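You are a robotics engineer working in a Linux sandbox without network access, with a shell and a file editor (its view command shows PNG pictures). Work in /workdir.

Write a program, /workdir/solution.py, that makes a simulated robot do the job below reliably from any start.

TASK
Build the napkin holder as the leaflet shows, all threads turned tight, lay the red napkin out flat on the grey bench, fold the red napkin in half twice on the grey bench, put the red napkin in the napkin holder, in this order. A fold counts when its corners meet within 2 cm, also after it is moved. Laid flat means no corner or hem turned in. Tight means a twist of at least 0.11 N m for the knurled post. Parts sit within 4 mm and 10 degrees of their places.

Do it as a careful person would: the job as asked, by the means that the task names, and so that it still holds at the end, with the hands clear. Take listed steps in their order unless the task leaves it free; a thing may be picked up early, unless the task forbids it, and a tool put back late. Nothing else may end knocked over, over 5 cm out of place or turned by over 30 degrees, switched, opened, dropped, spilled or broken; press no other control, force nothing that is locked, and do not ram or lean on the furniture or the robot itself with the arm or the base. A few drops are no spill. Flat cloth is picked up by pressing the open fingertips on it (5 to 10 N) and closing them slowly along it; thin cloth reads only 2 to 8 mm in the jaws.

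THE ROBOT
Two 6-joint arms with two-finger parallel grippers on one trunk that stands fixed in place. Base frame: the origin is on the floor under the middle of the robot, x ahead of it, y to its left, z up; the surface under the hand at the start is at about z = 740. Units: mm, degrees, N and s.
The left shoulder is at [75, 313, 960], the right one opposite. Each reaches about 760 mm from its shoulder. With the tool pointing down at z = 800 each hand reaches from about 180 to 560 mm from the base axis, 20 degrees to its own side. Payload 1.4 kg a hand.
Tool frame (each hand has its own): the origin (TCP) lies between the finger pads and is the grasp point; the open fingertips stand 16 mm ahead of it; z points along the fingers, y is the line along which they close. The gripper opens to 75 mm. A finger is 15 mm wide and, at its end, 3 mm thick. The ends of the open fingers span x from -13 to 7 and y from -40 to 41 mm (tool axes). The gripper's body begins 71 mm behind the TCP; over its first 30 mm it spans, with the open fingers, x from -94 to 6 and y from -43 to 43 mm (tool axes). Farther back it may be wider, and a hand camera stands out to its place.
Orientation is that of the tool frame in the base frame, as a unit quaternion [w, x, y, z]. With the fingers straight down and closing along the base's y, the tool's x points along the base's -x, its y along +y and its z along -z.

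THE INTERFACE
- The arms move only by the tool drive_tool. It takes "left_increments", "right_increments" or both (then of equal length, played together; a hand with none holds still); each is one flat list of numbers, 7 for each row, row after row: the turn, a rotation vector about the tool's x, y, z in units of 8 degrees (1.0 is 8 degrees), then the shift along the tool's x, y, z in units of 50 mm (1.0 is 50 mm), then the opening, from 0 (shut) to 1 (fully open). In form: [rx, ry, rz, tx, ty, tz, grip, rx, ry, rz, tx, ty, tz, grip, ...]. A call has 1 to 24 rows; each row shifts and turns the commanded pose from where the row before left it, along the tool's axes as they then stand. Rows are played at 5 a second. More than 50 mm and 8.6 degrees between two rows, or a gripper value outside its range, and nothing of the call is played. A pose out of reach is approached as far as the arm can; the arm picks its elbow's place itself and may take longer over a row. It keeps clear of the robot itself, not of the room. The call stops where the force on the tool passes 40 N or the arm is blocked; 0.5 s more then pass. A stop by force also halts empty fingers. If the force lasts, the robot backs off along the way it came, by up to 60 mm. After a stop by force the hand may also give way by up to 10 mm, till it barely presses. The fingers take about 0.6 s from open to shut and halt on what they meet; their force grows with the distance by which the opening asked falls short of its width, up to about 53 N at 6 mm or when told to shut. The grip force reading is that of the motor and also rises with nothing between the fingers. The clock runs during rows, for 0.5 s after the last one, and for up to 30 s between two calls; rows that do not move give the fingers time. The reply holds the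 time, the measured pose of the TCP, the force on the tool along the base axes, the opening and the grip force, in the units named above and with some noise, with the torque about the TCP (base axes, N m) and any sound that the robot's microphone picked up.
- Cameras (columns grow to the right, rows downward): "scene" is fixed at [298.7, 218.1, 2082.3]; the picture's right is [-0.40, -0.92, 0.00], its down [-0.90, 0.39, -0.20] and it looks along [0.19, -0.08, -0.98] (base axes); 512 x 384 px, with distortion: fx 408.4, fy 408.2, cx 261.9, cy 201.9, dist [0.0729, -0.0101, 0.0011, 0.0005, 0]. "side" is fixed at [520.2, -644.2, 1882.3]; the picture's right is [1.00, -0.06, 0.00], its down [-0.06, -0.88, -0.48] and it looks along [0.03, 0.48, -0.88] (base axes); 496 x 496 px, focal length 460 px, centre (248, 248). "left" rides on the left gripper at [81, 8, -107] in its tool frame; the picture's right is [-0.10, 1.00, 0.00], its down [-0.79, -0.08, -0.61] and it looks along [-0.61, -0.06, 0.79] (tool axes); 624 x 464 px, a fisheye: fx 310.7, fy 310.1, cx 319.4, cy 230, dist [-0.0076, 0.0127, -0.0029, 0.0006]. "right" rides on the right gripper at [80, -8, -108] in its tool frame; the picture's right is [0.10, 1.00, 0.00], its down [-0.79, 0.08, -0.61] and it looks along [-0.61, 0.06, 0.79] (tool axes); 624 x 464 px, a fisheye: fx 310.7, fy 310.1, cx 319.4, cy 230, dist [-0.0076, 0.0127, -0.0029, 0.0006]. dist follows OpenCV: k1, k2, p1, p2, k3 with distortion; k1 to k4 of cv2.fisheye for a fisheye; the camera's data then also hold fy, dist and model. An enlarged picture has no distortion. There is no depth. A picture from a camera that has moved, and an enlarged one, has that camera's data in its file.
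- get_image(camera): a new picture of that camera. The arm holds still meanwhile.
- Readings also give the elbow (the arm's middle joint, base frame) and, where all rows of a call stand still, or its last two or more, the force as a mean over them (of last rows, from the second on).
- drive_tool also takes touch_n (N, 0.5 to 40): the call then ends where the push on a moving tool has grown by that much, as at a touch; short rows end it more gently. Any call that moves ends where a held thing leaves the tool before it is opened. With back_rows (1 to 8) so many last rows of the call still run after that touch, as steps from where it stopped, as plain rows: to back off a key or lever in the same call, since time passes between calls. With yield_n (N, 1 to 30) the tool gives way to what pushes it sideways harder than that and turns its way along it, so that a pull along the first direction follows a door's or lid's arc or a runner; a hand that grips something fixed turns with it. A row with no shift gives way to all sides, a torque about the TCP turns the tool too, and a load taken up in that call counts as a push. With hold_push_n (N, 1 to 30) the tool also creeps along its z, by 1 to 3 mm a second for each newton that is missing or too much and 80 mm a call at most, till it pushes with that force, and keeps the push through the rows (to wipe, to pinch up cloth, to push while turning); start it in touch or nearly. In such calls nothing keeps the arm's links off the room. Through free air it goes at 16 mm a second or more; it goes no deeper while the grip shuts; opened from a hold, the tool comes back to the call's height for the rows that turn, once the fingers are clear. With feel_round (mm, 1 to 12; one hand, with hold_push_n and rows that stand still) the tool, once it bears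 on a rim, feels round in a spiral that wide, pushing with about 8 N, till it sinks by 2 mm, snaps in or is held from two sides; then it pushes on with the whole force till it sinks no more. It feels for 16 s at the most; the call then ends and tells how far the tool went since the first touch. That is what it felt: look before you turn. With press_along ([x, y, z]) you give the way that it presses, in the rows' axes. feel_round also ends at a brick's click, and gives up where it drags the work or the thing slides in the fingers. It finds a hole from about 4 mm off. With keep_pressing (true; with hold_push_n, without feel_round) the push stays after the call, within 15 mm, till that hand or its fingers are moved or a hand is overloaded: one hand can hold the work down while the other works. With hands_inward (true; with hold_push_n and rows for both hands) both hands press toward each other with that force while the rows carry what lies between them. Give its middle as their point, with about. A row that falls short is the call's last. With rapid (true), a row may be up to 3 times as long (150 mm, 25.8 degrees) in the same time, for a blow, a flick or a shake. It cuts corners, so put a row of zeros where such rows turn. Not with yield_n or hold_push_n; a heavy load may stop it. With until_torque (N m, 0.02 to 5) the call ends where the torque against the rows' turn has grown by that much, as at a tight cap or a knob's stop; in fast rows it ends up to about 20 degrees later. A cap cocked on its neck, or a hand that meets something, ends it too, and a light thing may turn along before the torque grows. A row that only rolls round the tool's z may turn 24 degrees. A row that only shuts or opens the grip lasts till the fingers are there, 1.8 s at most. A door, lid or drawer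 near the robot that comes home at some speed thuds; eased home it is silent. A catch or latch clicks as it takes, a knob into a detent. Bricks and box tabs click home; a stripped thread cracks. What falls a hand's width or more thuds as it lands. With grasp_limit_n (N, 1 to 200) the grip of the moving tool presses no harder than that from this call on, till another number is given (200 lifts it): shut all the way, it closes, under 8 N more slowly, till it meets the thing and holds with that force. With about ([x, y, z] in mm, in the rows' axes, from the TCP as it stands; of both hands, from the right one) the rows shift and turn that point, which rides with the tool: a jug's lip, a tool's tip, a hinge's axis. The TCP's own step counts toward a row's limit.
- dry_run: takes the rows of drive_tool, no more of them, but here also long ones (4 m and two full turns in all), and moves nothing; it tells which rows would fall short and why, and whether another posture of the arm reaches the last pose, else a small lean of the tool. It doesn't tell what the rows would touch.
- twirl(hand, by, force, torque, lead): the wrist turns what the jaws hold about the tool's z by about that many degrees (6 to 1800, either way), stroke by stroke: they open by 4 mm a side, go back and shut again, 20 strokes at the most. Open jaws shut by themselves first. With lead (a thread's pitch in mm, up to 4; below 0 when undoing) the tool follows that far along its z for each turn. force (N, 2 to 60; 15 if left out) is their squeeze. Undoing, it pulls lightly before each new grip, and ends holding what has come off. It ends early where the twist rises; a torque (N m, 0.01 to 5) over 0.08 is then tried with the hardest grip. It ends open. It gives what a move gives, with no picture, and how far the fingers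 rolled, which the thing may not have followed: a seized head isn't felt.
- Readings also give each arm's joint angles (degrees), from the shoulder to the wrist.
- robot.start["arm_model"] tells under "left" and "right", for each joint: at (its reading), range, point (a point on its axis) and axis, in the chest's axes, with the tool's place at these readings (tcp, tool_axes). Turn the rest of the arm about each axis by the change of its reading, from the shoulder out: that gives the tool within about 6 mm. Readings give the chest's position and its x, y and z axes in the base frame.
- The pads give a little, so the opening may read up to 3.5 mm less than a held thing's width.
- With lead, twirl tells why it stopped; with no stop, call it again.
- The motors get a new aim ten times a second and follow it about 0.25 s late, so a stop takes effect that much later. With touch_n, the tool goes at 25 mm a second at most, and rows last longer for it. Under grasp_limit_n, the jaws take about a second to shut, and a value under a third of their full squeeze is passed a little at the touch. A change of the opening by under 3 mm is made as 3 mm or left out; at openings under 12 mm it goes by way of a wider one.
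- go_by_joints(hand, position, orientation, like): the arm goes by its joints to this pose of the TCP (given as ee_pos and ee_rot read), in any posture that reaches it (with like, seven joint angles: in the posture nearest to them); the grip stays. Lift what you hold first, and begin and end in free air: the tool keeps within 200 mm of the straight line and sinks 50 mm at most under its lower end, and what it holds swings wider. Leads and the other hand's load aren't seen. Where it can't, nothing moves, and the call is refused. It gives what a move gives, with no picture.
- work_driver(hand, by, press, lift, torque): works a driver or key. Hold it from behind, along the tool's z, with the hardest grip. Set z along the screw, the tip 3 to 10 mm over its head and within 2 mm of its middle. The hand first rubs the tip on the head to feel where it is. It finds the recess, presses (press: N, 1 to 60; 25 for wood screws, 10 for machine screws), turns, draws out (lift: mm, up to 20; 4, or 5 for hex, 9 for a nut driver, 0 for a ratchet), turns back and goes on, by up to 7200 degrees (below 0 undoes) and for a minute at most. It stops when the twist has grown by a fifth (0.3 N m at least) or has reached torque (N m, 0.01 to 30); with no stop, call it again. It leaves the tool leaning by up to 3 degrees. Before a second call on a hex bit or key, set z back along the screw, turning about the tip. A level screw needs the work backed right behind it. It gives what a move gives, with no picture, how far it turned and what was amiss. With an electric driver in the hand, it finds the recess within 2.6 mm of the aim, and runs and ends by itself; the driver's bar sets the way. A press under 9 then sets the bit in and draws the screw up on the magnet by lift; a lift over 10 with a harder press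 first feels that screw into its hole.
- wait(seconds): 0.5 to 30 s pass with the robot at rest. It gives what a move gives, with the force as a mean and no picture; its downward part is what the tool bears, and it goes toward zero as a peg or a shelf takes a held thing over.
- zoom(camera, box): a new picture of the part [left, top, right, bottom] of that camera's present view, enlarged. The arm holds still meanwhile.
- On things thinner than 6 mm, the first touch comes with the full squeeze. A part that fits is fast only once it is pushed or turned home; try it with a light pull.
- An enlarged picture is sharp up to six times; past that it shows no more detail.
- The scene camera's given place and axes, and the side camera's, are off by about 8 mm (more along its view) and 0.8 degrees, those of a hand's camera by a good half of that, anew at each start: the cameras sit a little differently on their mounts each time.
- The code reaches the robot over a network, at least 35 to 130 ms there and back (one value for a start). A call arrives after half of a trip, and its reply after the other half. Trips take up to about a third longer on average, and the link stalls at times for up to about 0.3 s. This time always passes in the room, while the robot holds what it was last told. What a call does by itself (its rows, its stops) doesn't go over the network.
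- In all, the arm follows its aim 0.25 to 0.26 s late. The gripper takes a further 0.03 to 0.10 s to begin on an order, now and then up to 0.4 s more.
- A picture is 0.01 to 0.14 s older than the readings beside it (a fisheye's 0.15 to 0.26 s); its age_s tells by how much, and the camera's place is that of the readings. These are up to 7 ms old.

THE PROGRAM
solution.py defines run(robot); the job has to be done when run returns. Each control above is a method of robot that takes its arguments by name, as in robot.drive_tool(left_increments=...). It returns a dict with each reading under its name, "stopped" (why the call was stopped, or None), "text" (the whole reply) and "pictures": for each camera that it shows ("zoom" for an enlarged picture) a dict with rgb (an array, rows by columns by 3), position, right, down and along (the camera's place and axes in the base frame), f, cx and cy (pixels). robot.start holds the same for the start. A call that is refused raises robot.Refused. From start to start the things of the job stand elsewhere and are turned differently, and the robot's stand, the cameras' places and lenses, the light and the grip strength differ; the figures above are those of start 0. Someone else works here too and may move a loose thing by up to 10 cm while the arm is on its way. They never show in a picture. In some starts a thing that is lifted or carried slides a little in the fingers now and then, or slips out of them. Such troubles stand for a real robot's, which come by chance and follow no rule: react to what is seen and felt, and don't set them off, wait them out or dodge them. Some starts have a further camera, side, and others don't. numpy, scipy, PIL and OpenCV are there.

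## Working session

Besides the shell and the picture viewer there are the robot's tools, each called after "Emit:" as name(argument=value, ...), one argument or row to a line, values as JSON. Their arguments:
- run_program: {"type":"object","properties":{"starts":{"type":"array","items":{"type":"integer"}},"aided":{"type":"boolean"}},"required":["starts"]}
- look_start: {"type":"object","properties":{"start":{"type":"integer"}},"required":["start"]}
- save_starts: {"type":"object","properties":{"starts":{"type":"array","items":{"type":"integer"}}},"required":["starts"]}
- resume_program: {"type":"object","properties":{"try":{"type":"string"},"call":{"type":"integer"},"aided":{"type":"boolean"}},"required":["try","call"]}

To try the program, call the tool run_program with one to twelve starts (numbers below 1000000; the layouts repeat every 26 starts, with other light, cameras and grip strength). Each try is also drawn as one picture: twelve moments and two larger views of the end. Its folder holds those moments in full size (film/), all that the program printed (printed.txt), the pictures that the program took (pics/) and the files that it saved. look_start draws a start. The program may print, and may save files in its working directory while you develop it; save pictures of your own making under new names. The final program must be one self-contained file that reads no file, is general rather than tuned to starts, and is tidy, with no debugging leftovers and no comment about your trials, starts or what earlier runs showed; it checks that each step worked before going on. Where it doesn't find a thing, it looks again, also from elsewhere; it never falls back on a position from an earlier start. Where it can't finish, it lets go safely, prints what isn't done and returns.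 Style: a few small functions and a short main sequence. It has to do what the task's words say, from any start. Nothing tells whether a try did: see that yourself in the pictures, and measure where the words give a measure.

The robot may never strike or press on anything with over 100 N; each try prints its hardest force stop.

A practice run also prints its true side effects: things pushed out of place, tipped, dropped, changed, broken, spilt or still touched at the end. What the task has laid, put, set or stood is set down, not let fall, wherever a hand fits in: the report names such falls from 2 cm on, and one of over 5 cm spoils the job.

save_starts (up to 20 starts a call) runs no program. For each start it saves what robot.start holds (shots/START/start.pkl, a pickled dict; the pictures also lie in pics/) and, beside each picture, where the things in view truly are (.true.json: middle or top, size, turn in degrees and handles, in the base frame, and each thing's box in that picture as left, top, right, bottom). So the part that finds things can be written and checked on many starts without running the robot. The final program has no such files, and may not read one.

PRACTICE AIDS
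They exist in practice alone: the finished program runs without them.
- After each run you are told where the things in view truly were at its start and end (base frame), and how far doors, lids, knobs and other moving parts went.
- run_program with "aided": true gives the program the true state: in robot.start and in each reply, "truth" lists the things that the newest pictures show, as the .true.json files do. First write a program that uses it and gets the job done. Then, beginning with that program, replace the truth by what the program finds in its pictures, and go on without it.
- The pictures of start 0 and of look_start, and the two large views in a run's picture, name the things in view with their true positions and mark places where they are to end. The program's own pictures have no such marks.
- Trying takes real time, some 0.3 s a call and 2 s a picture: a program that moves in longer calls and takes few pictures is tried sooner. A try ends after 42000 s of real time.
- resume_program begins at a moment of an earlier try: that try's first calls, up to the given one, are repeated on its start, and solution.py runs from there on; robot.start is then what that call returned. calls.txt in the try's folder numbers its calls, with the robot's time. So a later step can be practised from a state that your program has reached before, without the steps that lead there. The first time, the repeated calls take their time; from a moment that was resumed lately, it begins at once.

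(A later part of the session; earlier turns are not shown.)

Emit:
run_program(
  starts=[1,7,12],
  aided=true,
)

```text
start 1: the program crashed; ended at 0 s after 0 calls; force stops 0; side effects: none; picture: runs/005_start1/film.png
truly, at the start (base frame, mm): napkin holder middle [490.0, -264.0, 752.0], turned 151.0 degrees; name plate middle [290.0, 413.0, 769.0], turned -98.0 degrees; wire rail middle [476.0, 424.0, 778.0], turned -98.0 degrees; knurled post middle [364.0, 348.0, 760.0], turned -4.0 degrees; wire rail middle [467.0, 354.0, 778.0], turned -98.0 degrees; knurled post middle [311.0, 574.0, 751.0], turned -22.0 degrees; red napkin middle [478.0, 102.0, 761.0], its own corners [[535.0, 163.0, 741.0], [587.0, 61.0, 757.0], [469.0, 2.0, 741.0], [337.0, 195.0, 741.0]], 28% lying open; grey bench top [598.0, 30.0, 740.0], turned -90.0 degrees; napkin holder top [490.0, -264.0, 752.0], turned 151.0 degrees; rail board middle [417.0, 396.0, 755.0], turned -98.0 degrees
truly, at the end (base frame, mm): napkin holder middle [490.0, -264.0, 752.0], turned 151.0 degrees; name plate middle [290.0, 413.0, 769.0], turned -98.0 degrees; wire rail middle [476.0, 424.0, 778.0], turned -98.0 degrees; knurled post middle [364.0, 348.0, 760.0], turned -4.0 degrees; wire rail middle [467.0, 354.0, 778.0], turned -98.0 degrees; knurled post middle [311.0, 574.0, 751.0], turned -22.0 degrees; red napkin middle [478.0, 102.0, 761.0], its own corners [[535.0, 163.0, 741.0], [587.0, 61.0, 757.0], [469.0, 2.0, 741.0], [337.0, 195.0, 741.0]], 28% lying open; grey bench top [598.0, 30.0, 740.0], turned -90.0 degrees; napkin holder top [490.0, -264.0, 752.0], turned 151.0 degrees; rail board middle [417.0, 396.0, 755.0], turned -98.0 degrees
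Traceback (most recent call last):
  File "solution.py", line 312, in run
    H=things(rig,'napkin holder')[0]; c=np.array(H['centre'])
      ~~~~~~^^^^^^^^^^^^^^^^^^^^^
  File "solution.py", line 308, in things
    return [t for t in getattr(rig.robot, 'truth', rig.robot.start.get('truth', [])) if t['name'] == name]
                       ~~~~~~~^^^^^^^^^^^^^^^^^^^^^^^^^^^^^^^^^^^^^^^^^^^^^^^^^^^^^^
TypeError: 'function' object is not iterable

start 7: the program crashed; ended at 0 s after 0 calls; force stops 0; side effects: none; picture: runs/005_start7/film.png
truly, at the start (base frame, mm): napkin holder middle [378.0, -262.0, 752.0], turned -8.0 degrees; name plate middle [306.0, 424.0, 769.0], turned -99.0 degrees; wire rail middle [492.0, 428.0, 778.0], turned -99.0 degrees; knurled post middle [431.0, 280.0, 751.0], turned 63.0 degrees; wire rail middle [480.0, 359.0, 778.0], turned -99.0 degrees; knurled post middle [402.0, 241.0, 751.0], turned -81.0 degrees; red napkin middle [360.0, 31.0, 759.0], its own corners [[412.0, 88.0, 740.0], [462.0, -13.0, 747.0], [355.0, -49.0, 741.0], [248.0, 133.0, 741.0]], 26% lying open; grey bench top [548.0, 30.0, 740.0], turned -90.0 degrees; napkin holder top [378.0, -262.0, 752.0], turned -8.0 degrees; rail board middle [432.0, 402.0, 755.0], turned -99.0 degrees
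truly, at the end (base frame, mm): napkin holder middle [378.0, -262.0, 752.0], turned -8.0 degrees; name plate middle [306.0, 424.0, 769.0], turned -99.0 degrees; wire rail middle [492.0, 428.0, 778.0], turned -99.0 degrees; knurled post middle [431.0, 280.0, 751.0], turned 63.0 degrees; wire rail middle [480.0, 359.0, 778.0], turned -99.0 degrees; knurled post middle [402.0, 241.0, 751.0], turned -81.0 degrees; red napkin middle [360.0, 31.0, 759.0], its own corners [[412.0, 88.0, 740.0], [462.0, -13.0, 747.0], [355.0, -49.0, 741.0], [248.0, 133.0, 741.0]], 26% lying open; grey bench top [548.0, 30.0, 740.0], turned -90.0 degrees; napkin holder top [378.0, -262.0, 752.0], turned -8.0 degrees; rail board middle [432.0, 402.0, 755.0], turned -99.0 degrees
Traceback (most recent call last):
  File "solution.py", line 312, in run
    H=things(rig,'napkin holder')[0]; c=np.array(H['centre'])
      ~~~~~~^^^^^^^^^^^^^^^^^^^^^
  File "solution.py", line 308, in things
    return [t for t in getattr(rig.robot, 'truth', rig.robot.start.get('truth', [])) if t['name'] == name]
                       ~~~~~~~^^^^^^^^^^^^^^^^^^^^^^^^^^^^^^^^^^^^^^^^^^^^^^^^^^^^^^
TypeError: 'function' object is not iterable

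start 12: the program crashed; ended at 0 s after 0 calls; force stops 0; side effects: none; picture: runs/005_start12/film.png
truly, at the start (base frame, mm): napkin holder middle [445.0, -282.0, 752.0], turned 172.0 degrees; name plate middle [314.0, 375.0, 769.0], turned -80.0 degrees; wire rail middle [488.0, 443.0, 778.0], turned -80.0 degrees; knurled post middle [474.0, 325.0, 757.0], turned -40.0 degrees; wire rail middle [501.0, 374.0, 778.0], turned -80.0 degrees; knurled post middle [360.0, 364.0, 760.0], turned -10.0 degrees; red napkin middle [422.0, 35.0, 756.0], its own corners [[463.0, 67.0, 741.0], [518.0, -34.0, 741.0], [389.0, -40.0, 741.0], [320.0, 163.0, 741.0]], 34% lying open; grey bench top [598.0, -20.0, 740.0], turned -90.0 degrees; napkin holder top [445.0, -282.0, 752.0], turned 172.0 degrees; rail board middle [440.0, 399.0, 755.0], turned -80.0 degrees
truly, at the end (base frame, mm): napkin holder middle [445.0, -282.0, 752.0], turned 172.0 degrees; name plate middle [314.0, 375.0, 769.0], turned -80.0 degrees; wire rail middle [488.0, 443.0, 778.0], turned -80.0 degrees; knurled post middle [474.0, 325.0, 757.0], turned -40.0 degrees; wire rail middle [501.0, 374.0, 778.0], turned -80.0 degrees; knurled post middle [360.0, 364.0, 760.0], turned -10.0 degrees; red napkin middle [422.0, 35.0, 756.0], its own corners [[463.0, 67.0, 741.0], [518.0, -34.0, 741.0], [389.0, -40.0, 741.0], [320.0, 163.0, 741.0]], 34% lying open; grey bench top [598.0, -20.0, 740.0], turned -90.0 degrees; napkin holder top [445.0, -282.0, 752.0], turned 172.0 degrees; rail board middle [440.0, 399.0, 755.0], turned -80.0 degrees
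Traceback (most recent call last):
  File "solution.py", line 312, in run
    H=things(rig,'napkin holder')[0]; c=np.array(H['centre'])
      ~~~~~~^^^^^^^^^^^^^^^^^^^^^
  File "solution.py", line 308, in things
    return [t for t in getattr(rig.robot, 'truth', rig.robot.start.get('truth', [])) if t['name'] == name]
                       ~~~~~~~^^^^^^^^^^^^^^^^^^^^^^^^^^^^^^^^^^^^^^^^^^^^^^^^^^^^^^
TypeError: 'function' object is not iterable
```

```bash
cd /workdir && sed -i "s/s.n = 0; s.last = robot.start/s.n = 0; s.last = robot.start; s.truth = robot.start.get('truth', [])/; s/getattr(rig.robot, 'truth', rig.robot.start.get('truth', \[\]))/rig.robot.truth/" dev/devtail.py && python3 build.py tests/calib.py
```

```text
(no output)
```

Emit:
run_program(
  starts=[1,7],
  aided=true,
)

```text
start 1: the program ran to its end; ended at 130 s after 97 calls; force stops 0; side effects: none; picture: runs/006_start1/film.png
truly, at the start (base frame, mm): napkin holder middle [490.0, -264.0, 752.0], turned 151.0 degrees; name plate middle [290.0, 413.0, 769.0], turned -98.0 degrees; wire rail middle [476.0, 424.0, 778.0], turned -98.0 degrees; knurled post middle [364.0, 348.0, 760.0], turned -4.0 degrees; wire rail middle [467.0, 354.0, 778.0], turned -98.0 degrees; knurled post middle [311.0, 574.0, 751.0], turned -22.0 degrees; red napkin middle [478.0, 102.0, 761.0], its own corners [[535.0, 163.0, 741.0], [587.0, 61.0, 757.0], [469.0, 2.0, 741.0], [337.0, 195.0, 741.0]], 28% lying open; grey bench top [598.0, 30.0, 740.0], turned -90.0 degrees; napkin holder top [490.0, -264.0, 752.0], turned 151.0 degrees; rail board middle [417.0, 396.0, 755.0], turned -98.0 degrees
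truly, at the end (base frame, mm): napkin holder middle [490.0, -264.0, 752.0], turned 151.0 degrees; name plate middle [290.0, 413.0, 769.0], turned -98.0 degrees; wire rail middle [476.0, 424.0, 778.0], turned -98.0 degrees; knurled post middle [364.0, 348.0, 760.0], turned -4.0 degrees; wire rail middle [467.0, 354.0, 778.0], turned -98.0 degrees; knurled post middle [311.0, 574.0, 751.0], turned -22.0 degrees; red napkin middle [478.0, 102.0, 761.0], its own corners [[535.0, 163.0, 741.0], [587.0, 61.0, 757.0], [469.0, 2.0, 741.0], [337.0, 195.0, 741.0]], 28% lying open; grey bench top [598.0, 30.0, 740.0], turned -90.0 degrees; napkin holder top [490.0, -264.0, 752.0], turned 151.0 degrees; rail board middle [417.0, 396.0, 755.0], turned -98.0 degrees; leaflet middle [850.0, -280.0, 873.0], turned -98.0 degrees

start 7: the program ran to its end; ended at 134 s after 97 calls; force stops 0; side effects: none; picture: runs/006_start7/film.png
truly, at the start (base frame, mm): napkin holder middle [378.0, -262.0, 752.0], turned -8.0 degrees; name plate middle [306.0, 424.0, 769.0], turned -99.0 degrees; wire rail middle [492.0, 428.0, 778.0], turned -99.0 degrees; knurled post middle [431.0, 280.0, 751.0], turned 63.0 degrees; wire rail middle [480.0, 359.0, 778.0], turned -99.0 degrees; knurled post middle [402.0, 241.0, 751.0], turned -81.0 degrees; red napkin middle [360.0, 31.0, 759.0], its own corners [[412.0, 88.0, 740.0], [462.0, -13.0, 747.0], [355.0, -49.0, 741.0], [248.0, 133.0, 741.0]], 26% lying open; grey bench top [548.0, 30.0, 740.0], turned -90.0 degrees; napkin holder top [378.0, -262.0, 752.0], turned -8.0 degrees; rail board middle [432.0, 402.0, 755.0], turned -99.0 degrees
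truly, at the end (base frame, mm): napkin holder middle [378.0, -262.0, 752.0], turned -8.0 degrees; name plate middle [306.0, 424.0, 769.0], turned -99.0 degrees; wire rail middle [492.0, 428.0, 778.0], turned -99.0 degrees; knurled post middle [431.0, 280.0, 751.0], turned 63.0 degrees; wire rail middle [480.0, 359.0, 778.0], turned -99.0 degrees; knurled post middle [402.0, 241.0, 751.0], turned -81.0 degrees; red napkin middle [360.0, 31.0, 759.0], its own corners [[412.0, 88.0, 740.0], [462.0, -13.0, 747.0], [355.0, -49.0, 741.0], [248.0, 133.0, 741.0]], 26% lying open; grey bench top [548.0, 30.0, 740.0], turned -90.0 degrees; napkin holder top [378.0, -262.0, 752.0], turned -8.0 degrees; rail board middle [432.0, 402.0, 755.0], turned -99.0 degrees; leaflet middle [827.0, -200.0, 873.0], turned -88.0 degrees
```

```bash
cd /workdir; ls runs/006_start1/pics/*.png | tr '\n' ' ' | sed 's#runs/006_start1/pics/##g'; python3 dev/mont.py dev/a.png 4 0.95 runs/006_start1/pics/*zoom.png;  python3 dev/mont.py dev/b.png 6 0.5 $(ls runs/006_start1/pics/*_right.png runs/006_start1/pics/*_left.png)
```

```text
000_left.png 000_right.png 000_scene.png 000_side.png 002_right.png 005_right.png 007_right.png 009_right.png 012_right.png 014_right.png 016_right.png 019_right.png 021_right.png 024_right.png 027_right.png 030_right.png 032_right.png 035_right.png 038_right.png 040_right.png 043_right.png 045_right.png 048_right.png 050_right.png 052_right.png 055_right.png 058_left.png 061_left.png 063_left.png 065_left.png 068_left.png 070_left.png 073_left.png 075_left.png 078_left.png 080_left.png 083_left.png 085_left.png 088_scene.png 090_zoom.png 091_zoom.png 093_zoom.png 094_zoom.png 097_zoom.png 098_zoom.png 100_zoom.png 101_zoom.png 103_right.png 106_right.png 108_right.png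 110_right.png 112_right.png 115_right.png 117_right.png 
```

View /workdir/dev/a.png

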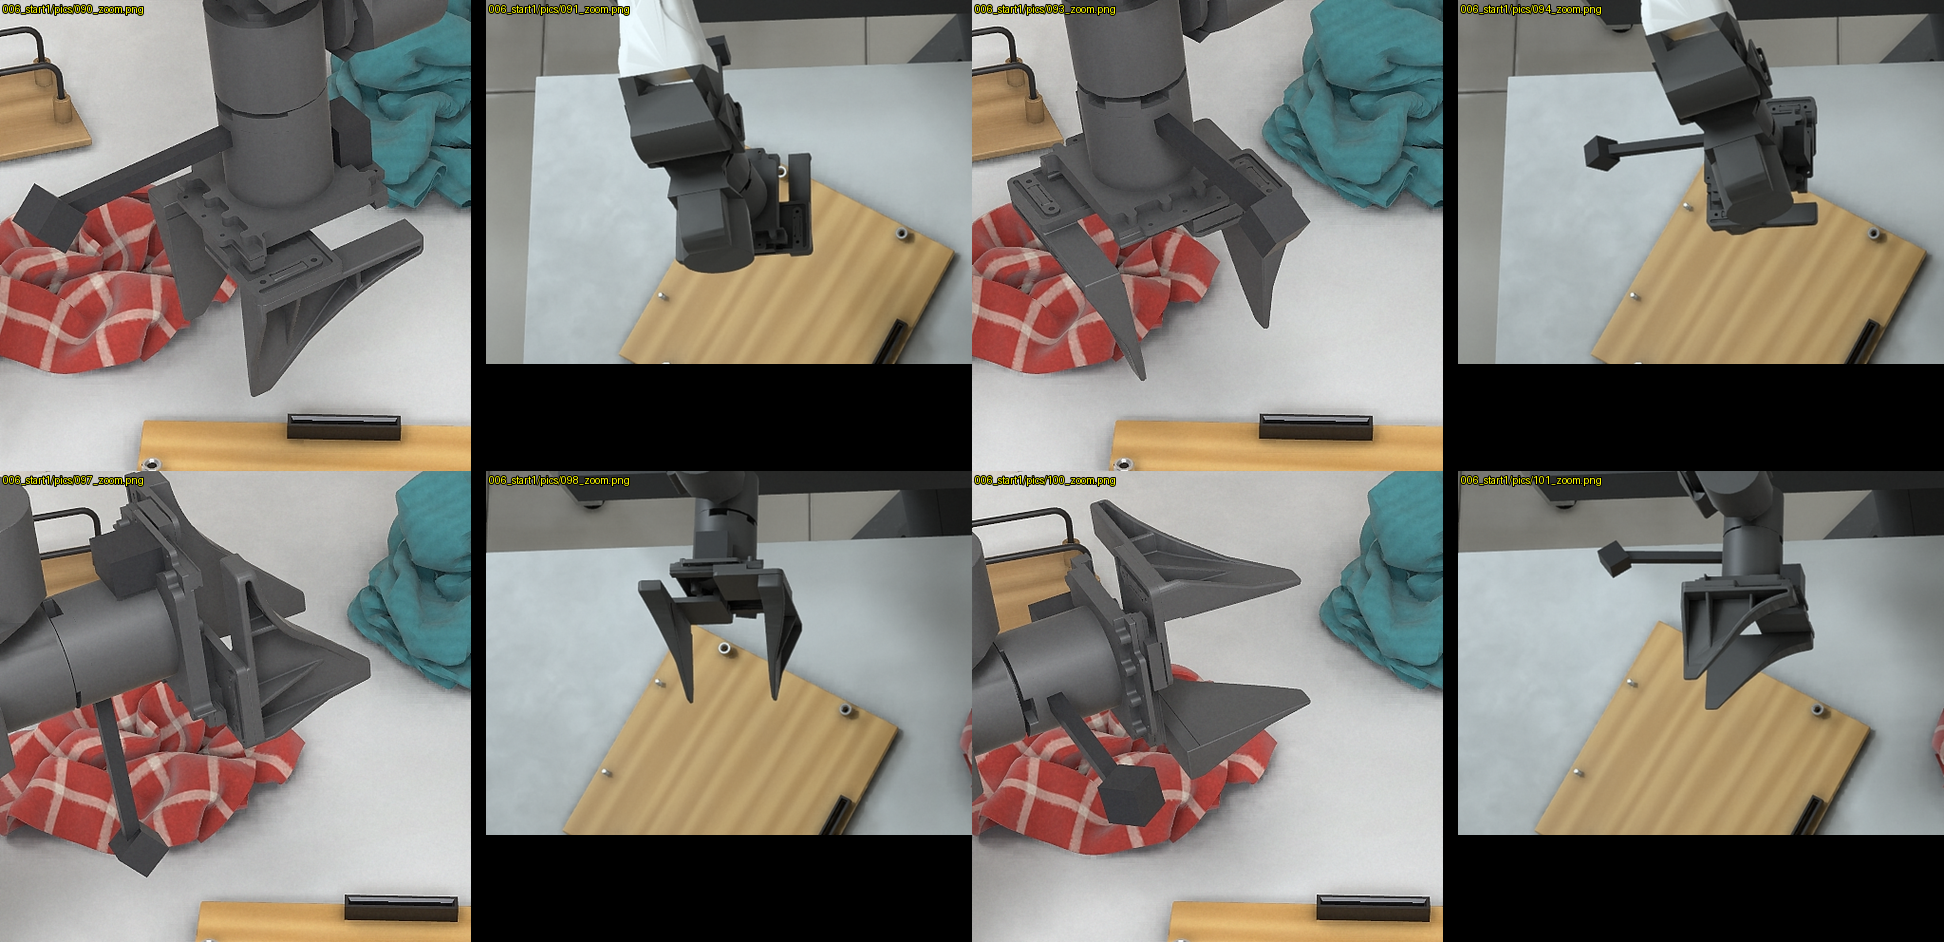

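View /workdir/dev/b.png

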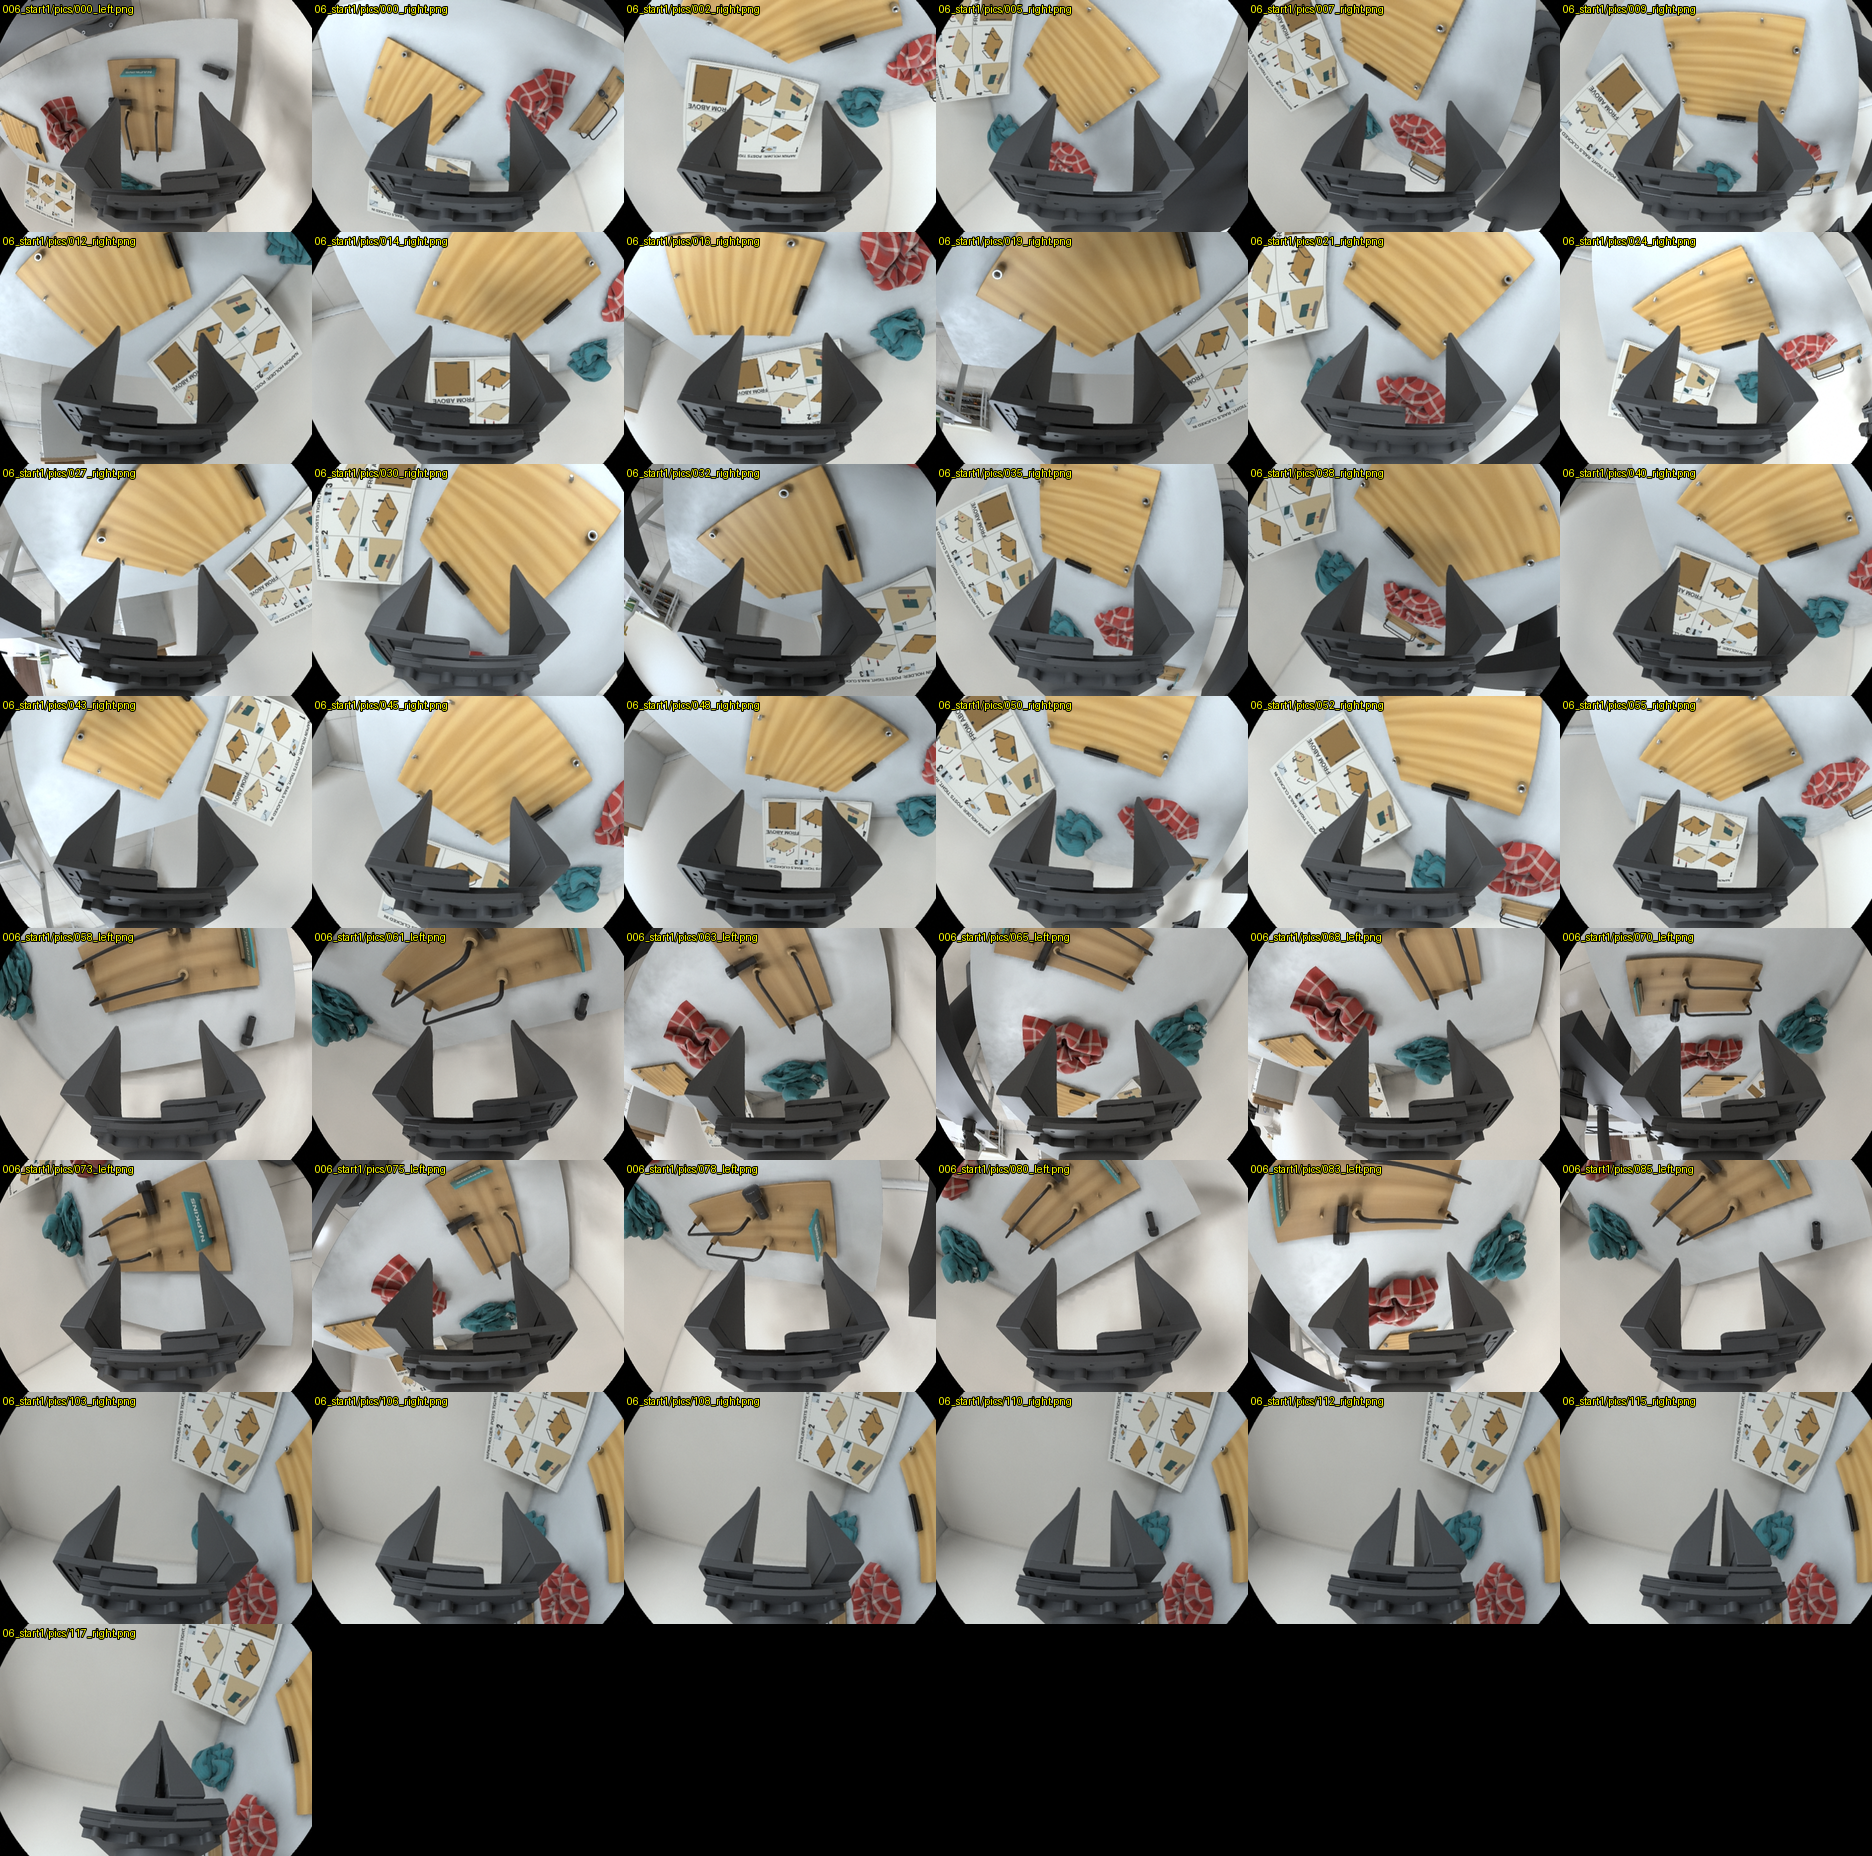

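```bash
cd /workdir
cat > dev/util.py <<'E'
import json,pickle,sys
sys.path.insert(0,'/workdir/dev')
from lib import *
from PIL import Image
from mont import mont
np.set_printoptions(precision=2,suppress=True,linewidth=170)
def loadpic(path):
    d=json.load(open(path.replace('.png','.json'))); d['rgb']=np.array(Image.open(path).convert('RGB')); return View(d)
def calls(run):
    f=open(f'/workdir/runs/{run}/calls.pkl','rb'); out=[]
    while True:
        try: out.append(pickle.load(f))
        except EOFError: return out
def save(p,rgb): Image.fromarray(rgb).save(p)
def shot(i): return pickle.load(open(f'/workdir/shots/{i}/start.pkl','rb'))
def truth(i): return json.load(open(f'/workdir/shots/{i}/pics/000_scene.true.json'))['things']
E
cd dev && python3 - <<'E'
from util import *
from PIL import ImageDraw
def pnp(v,obj,px):
    K=np.array([[v.focal[0],0,v.centre[0]],[0,v.focal[1],v.centre[1]],[0,0,1]])
    ok,r,t=cv2.solvePnP(np.array(obj,float),np.array(px,float),K,None,flags=cv2.SOLVEPNP_IPPE)
    T=pose(t.ravel(),cv2.Rodrigues(r)[0]); v.pose=inv(T); print(v.project(np.array(obj,float))-px, at(v.pose))
def rect(v,z,x0,x1,y0,y1,s):
    gx,gy=np.meshgrid(np.arange(x0,x1,1/s),np.arange(y1,y0,-1/s))
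    im=Image.fromarray(sample(v.rgb,v.project(np.dstack([gx,gy,gx*0+z]))))
    d=ImageDraw.Draw(im)
    for x in range(-200,200,10):
        d.line([((x-x0)*s,0),((x-x0)*s,6)],fill='red'); d.line([(0,(y1-x)*s),(6,(y1-x)*s)],fill='red')
        if x%20==0: d.text(((x-x0)*s-6,8),str(x),fill='blue'); d.text((8,(y1-x)*s-5),str(x),fill='blue')
    return np.array(im)
v=loadpic('../runs/003_start0/pics/009_zoom.png')
f=lambda x,y:((x-1372)/1.1,y/1.1)
pnp(v,[[-142,142,0],[142,142,0],[142,-142,0],[-142,-142,0]],[f(1450.5,54),f(1859,65),f(1870,479),f(1411.5,466)])
a=rect(v,13,-155,155,-155,155,3)
v=loadpic('../runs/003_start0/pics/007_zoom.png')
f=lambda x,y:(x/1.1,y/1.1)
pnp(v,[[-75,150,0],[75,150,0],[75,-150,0],[-75,-150,0]],[f(108,133),f(238,34),f(437,288),f(303,394)])
b=rect(v,0,-100,100,-160,160,3)
mont([a,b],'a.png',2)
E
```

```text
[[ 0.31  0.25]
 [-0.34 -0.23]
 [ 0.36  0.3 ]
 [-0.33 -0.32]] [  21.55 -409.4  1122.6 ]
[[-1.19  0.04]
 [ 1.16 -0.06]
 [-1.19  0.04]
 [ 1.21 -0.03]] [ 100.12 -113.68 1366.07]
```

View /workdir/dev/a.png

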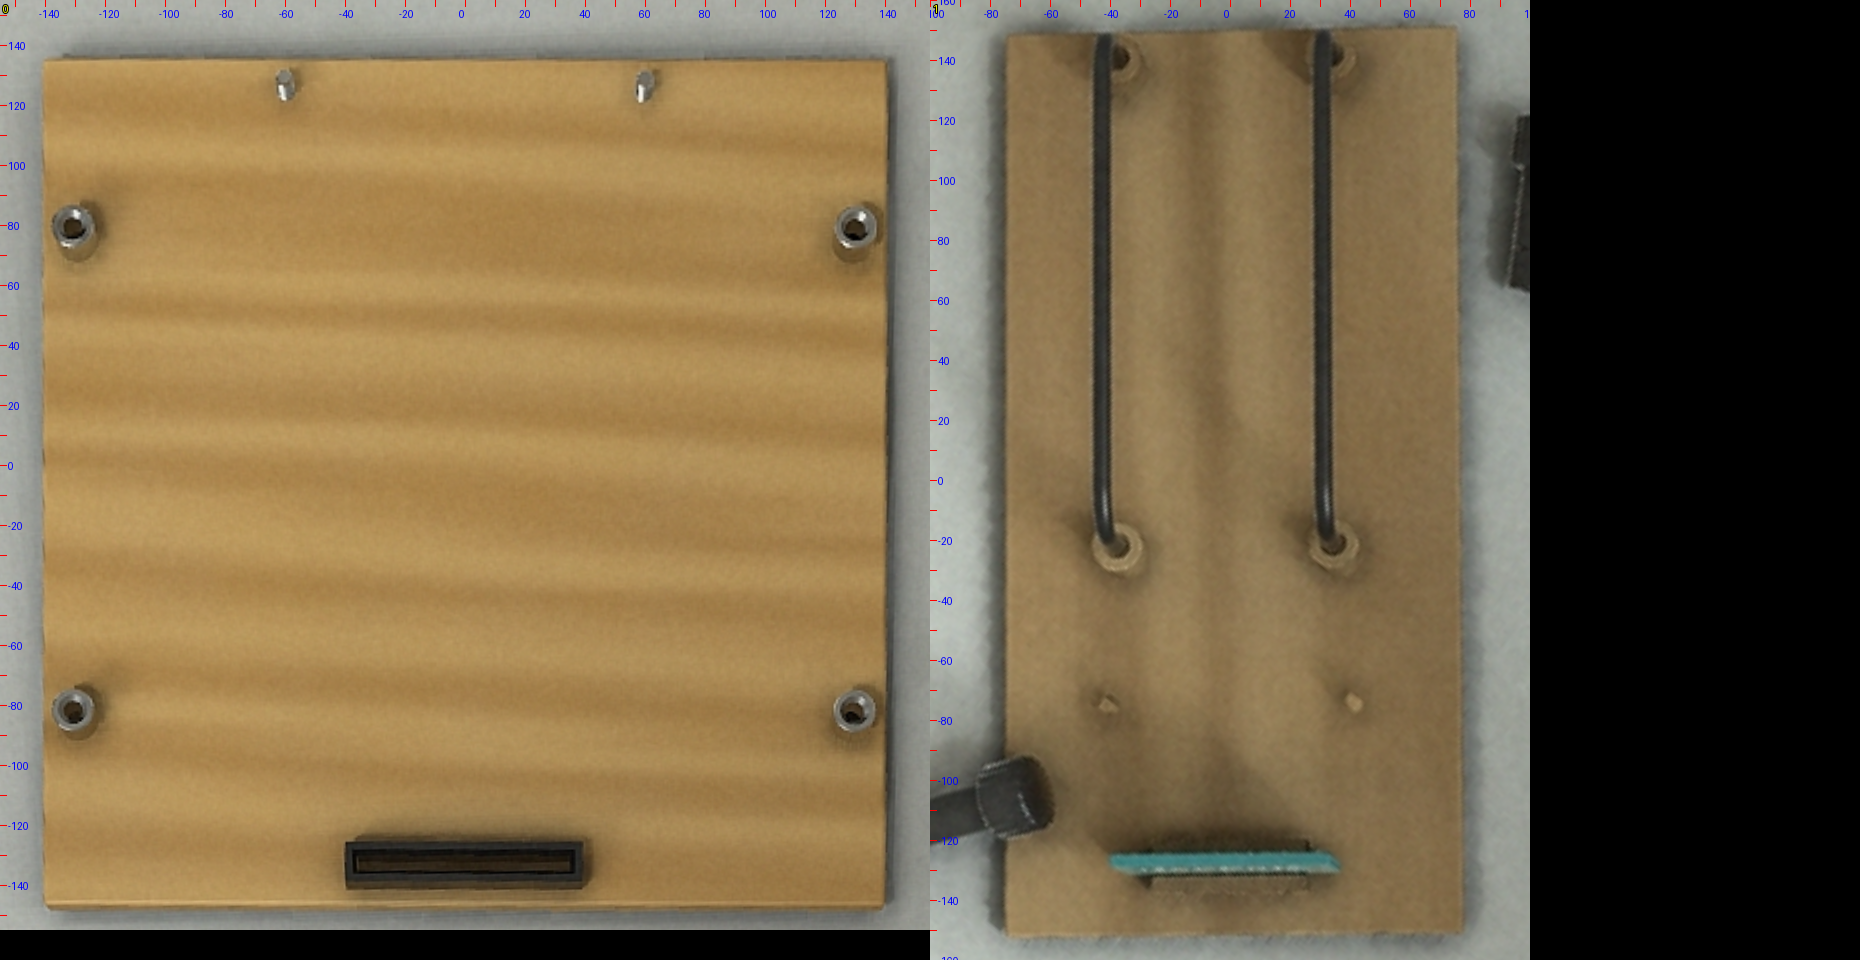

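```bash
cd /workdir/dev && python3 - <<'E'
from util import *
from PIL import ImageDraw
for i in range(0,26,4):
    s=shot(i)
    for h in('left','right'):
        w,x,y,z=s[h+'_ee_rot'];T=pose(s[h+'_ee_pos'],Rotation.from_quat([x,y,z,w]).as_matrix())
        v=View(s['pictures'][h]); print(i,h,untwist(inv(T)@v.pose),v.focal,v.centre,v.size,end=' | ')
    v=View(s['pictures']['scene']);print(at(v.pose),v.focal[0],v.size)
C=calls('006_start1')
pics=[(r,C[k-1][2]) for k,(n,a,r) in enumerate(C) if n=='get_image'][-7:]
out=[]
for r,prev in (pics[0],pics[3],pics[5]):
    v=View(r['pictures']['right']); w,x,y,z=prev['right_ee_rot'];T=pose(prev['right_ee_pos'],Rotation.from_quat([x,y,z,w]).as_matrix())
    v.pose=inv(T)@v.pose; W=prev['right_grip_width']; print(W)
    im=cv2.resize(np.clip(v.rgb[170:464,90:530].astype(float)*1.6,0,255).astype(np.uint8),None,fx=2.2,fy=2.2,interpolation=cv2.INTER_CUBIC)
    for s in(-1,1):
        for p in([0,s*W/2,0],[0,s*W/2,16],[6,s*W/2,-71]):
            u=(v.project(np.array(p))-[90,170]+.5)*2.2; cv2.circle(im,tuple(int(a) for a in u),2,(255,0,0),-1)
    out.append(im)
    if W>70:
        gx,gz=np.meshgrid(np.arange(-110,30,.2),np.arange(-90,30,.2))
        R=Image.fromarray(np.clip(sample(v.rgb,v.project(np.dstack([gx,gx*0+W/2,gz])))*1.6,0,255).astype(np.uint8)); d=ImageDraw.Draw(R)
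        for a in range(-100,30,10): d.text(((a+110)*5,0),'|%d'%a,fill='red'); d.text((0,(a+90)*5-5),'-%d'%a,fill='red')
        keep=np.array(R)
mont(out+[keep],'a.png',2)
E
```

```text
0 left [  79.83    7.17 -106.51  -28.41  -31.26   91.77] [310.7 310.1] [318.9 229.5] [624 464] | 0 right [  79.56   -8.3  -107.58  -30.46  -27.63   80.99] [310.7 310.1] [318.9 229.5] [624 464] | [ 298.7  218.1 2082.3] 408.4 [512 384]
4 left [  79.27    8.3  -107.68  -28.3   -31.34   91.77] [310.7 310.1] [318.9 229.5] [624 464] | 4 right [  79.27   -7.51 -108.01  -30.41  -27.7    81.04] [310.7 310.1] [318.9 229.5] [624 464] | [ 400.6  -47.6 2087.2] 413.0 [512 384]
8 left [  79.      7.43 -107.27  -28.52  -31.41   91.86] [310.7 310.1] [318.9 229.5] [624 464] | 8 right [  79.4    -8.08 -107.73  -30.58  -27.72   81.2 ] [310.7 310.1] [318.9 229.5] [624 464] | [ 147.1 -126.5 2001.9] 344.8 [512 384]
12 left [  80.45    8.4  -107.39  -28.37  -31.22   91.77] [310.7 310.1] [318.9 229.5] [624 464] | 12 right [  80.06   -7.26 -107.65  -30.44  -27.6    81.12] [310.7 310.1] [318.9 229.5] [624 464] | [ 822.6 -216.4 2063.9] 392.8 [512 384]
16 left [  78.75    7.55 -107.4   -28.45  -31.36   91.82] [310.7 310.1] [318.9 229.5] [624 464] | 16 right [  79.33   -7.75 -107.73  -30.52  -27.65   81.1 ] [310.7 310.1] [318.9 229.5] [624 464] | [ 875.8 -164.1 2090.6] 403.7 [512 384]
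20 left [  80.55    7.28 -107.26  -28.45  -31.49   91.79] [310.7 310.1] [318.9 229.5] [624 464] | 20 right [  80.42   -7.74 -107.6   -30.52  -27.87   81.05] [310.7 310.1] [318.9 229.5] [624 464] | [ 158.4   -5.7 2020.3] 411.4 [512 384]
24 left [  80.2     8.48 -107.32  -28.49  -31.63   91.85] [310.7 310.1] [318.9 229.5] [624 464] | 24 right [  79.95   -7.43 -107.69  -30.54  -27.88   81.21] [310.7 310.1] [318.9 229.5] [624 464] | [ 922.3   18.1 2071.8] 407.0 [512 384]
74.9
29.9
6.0
```

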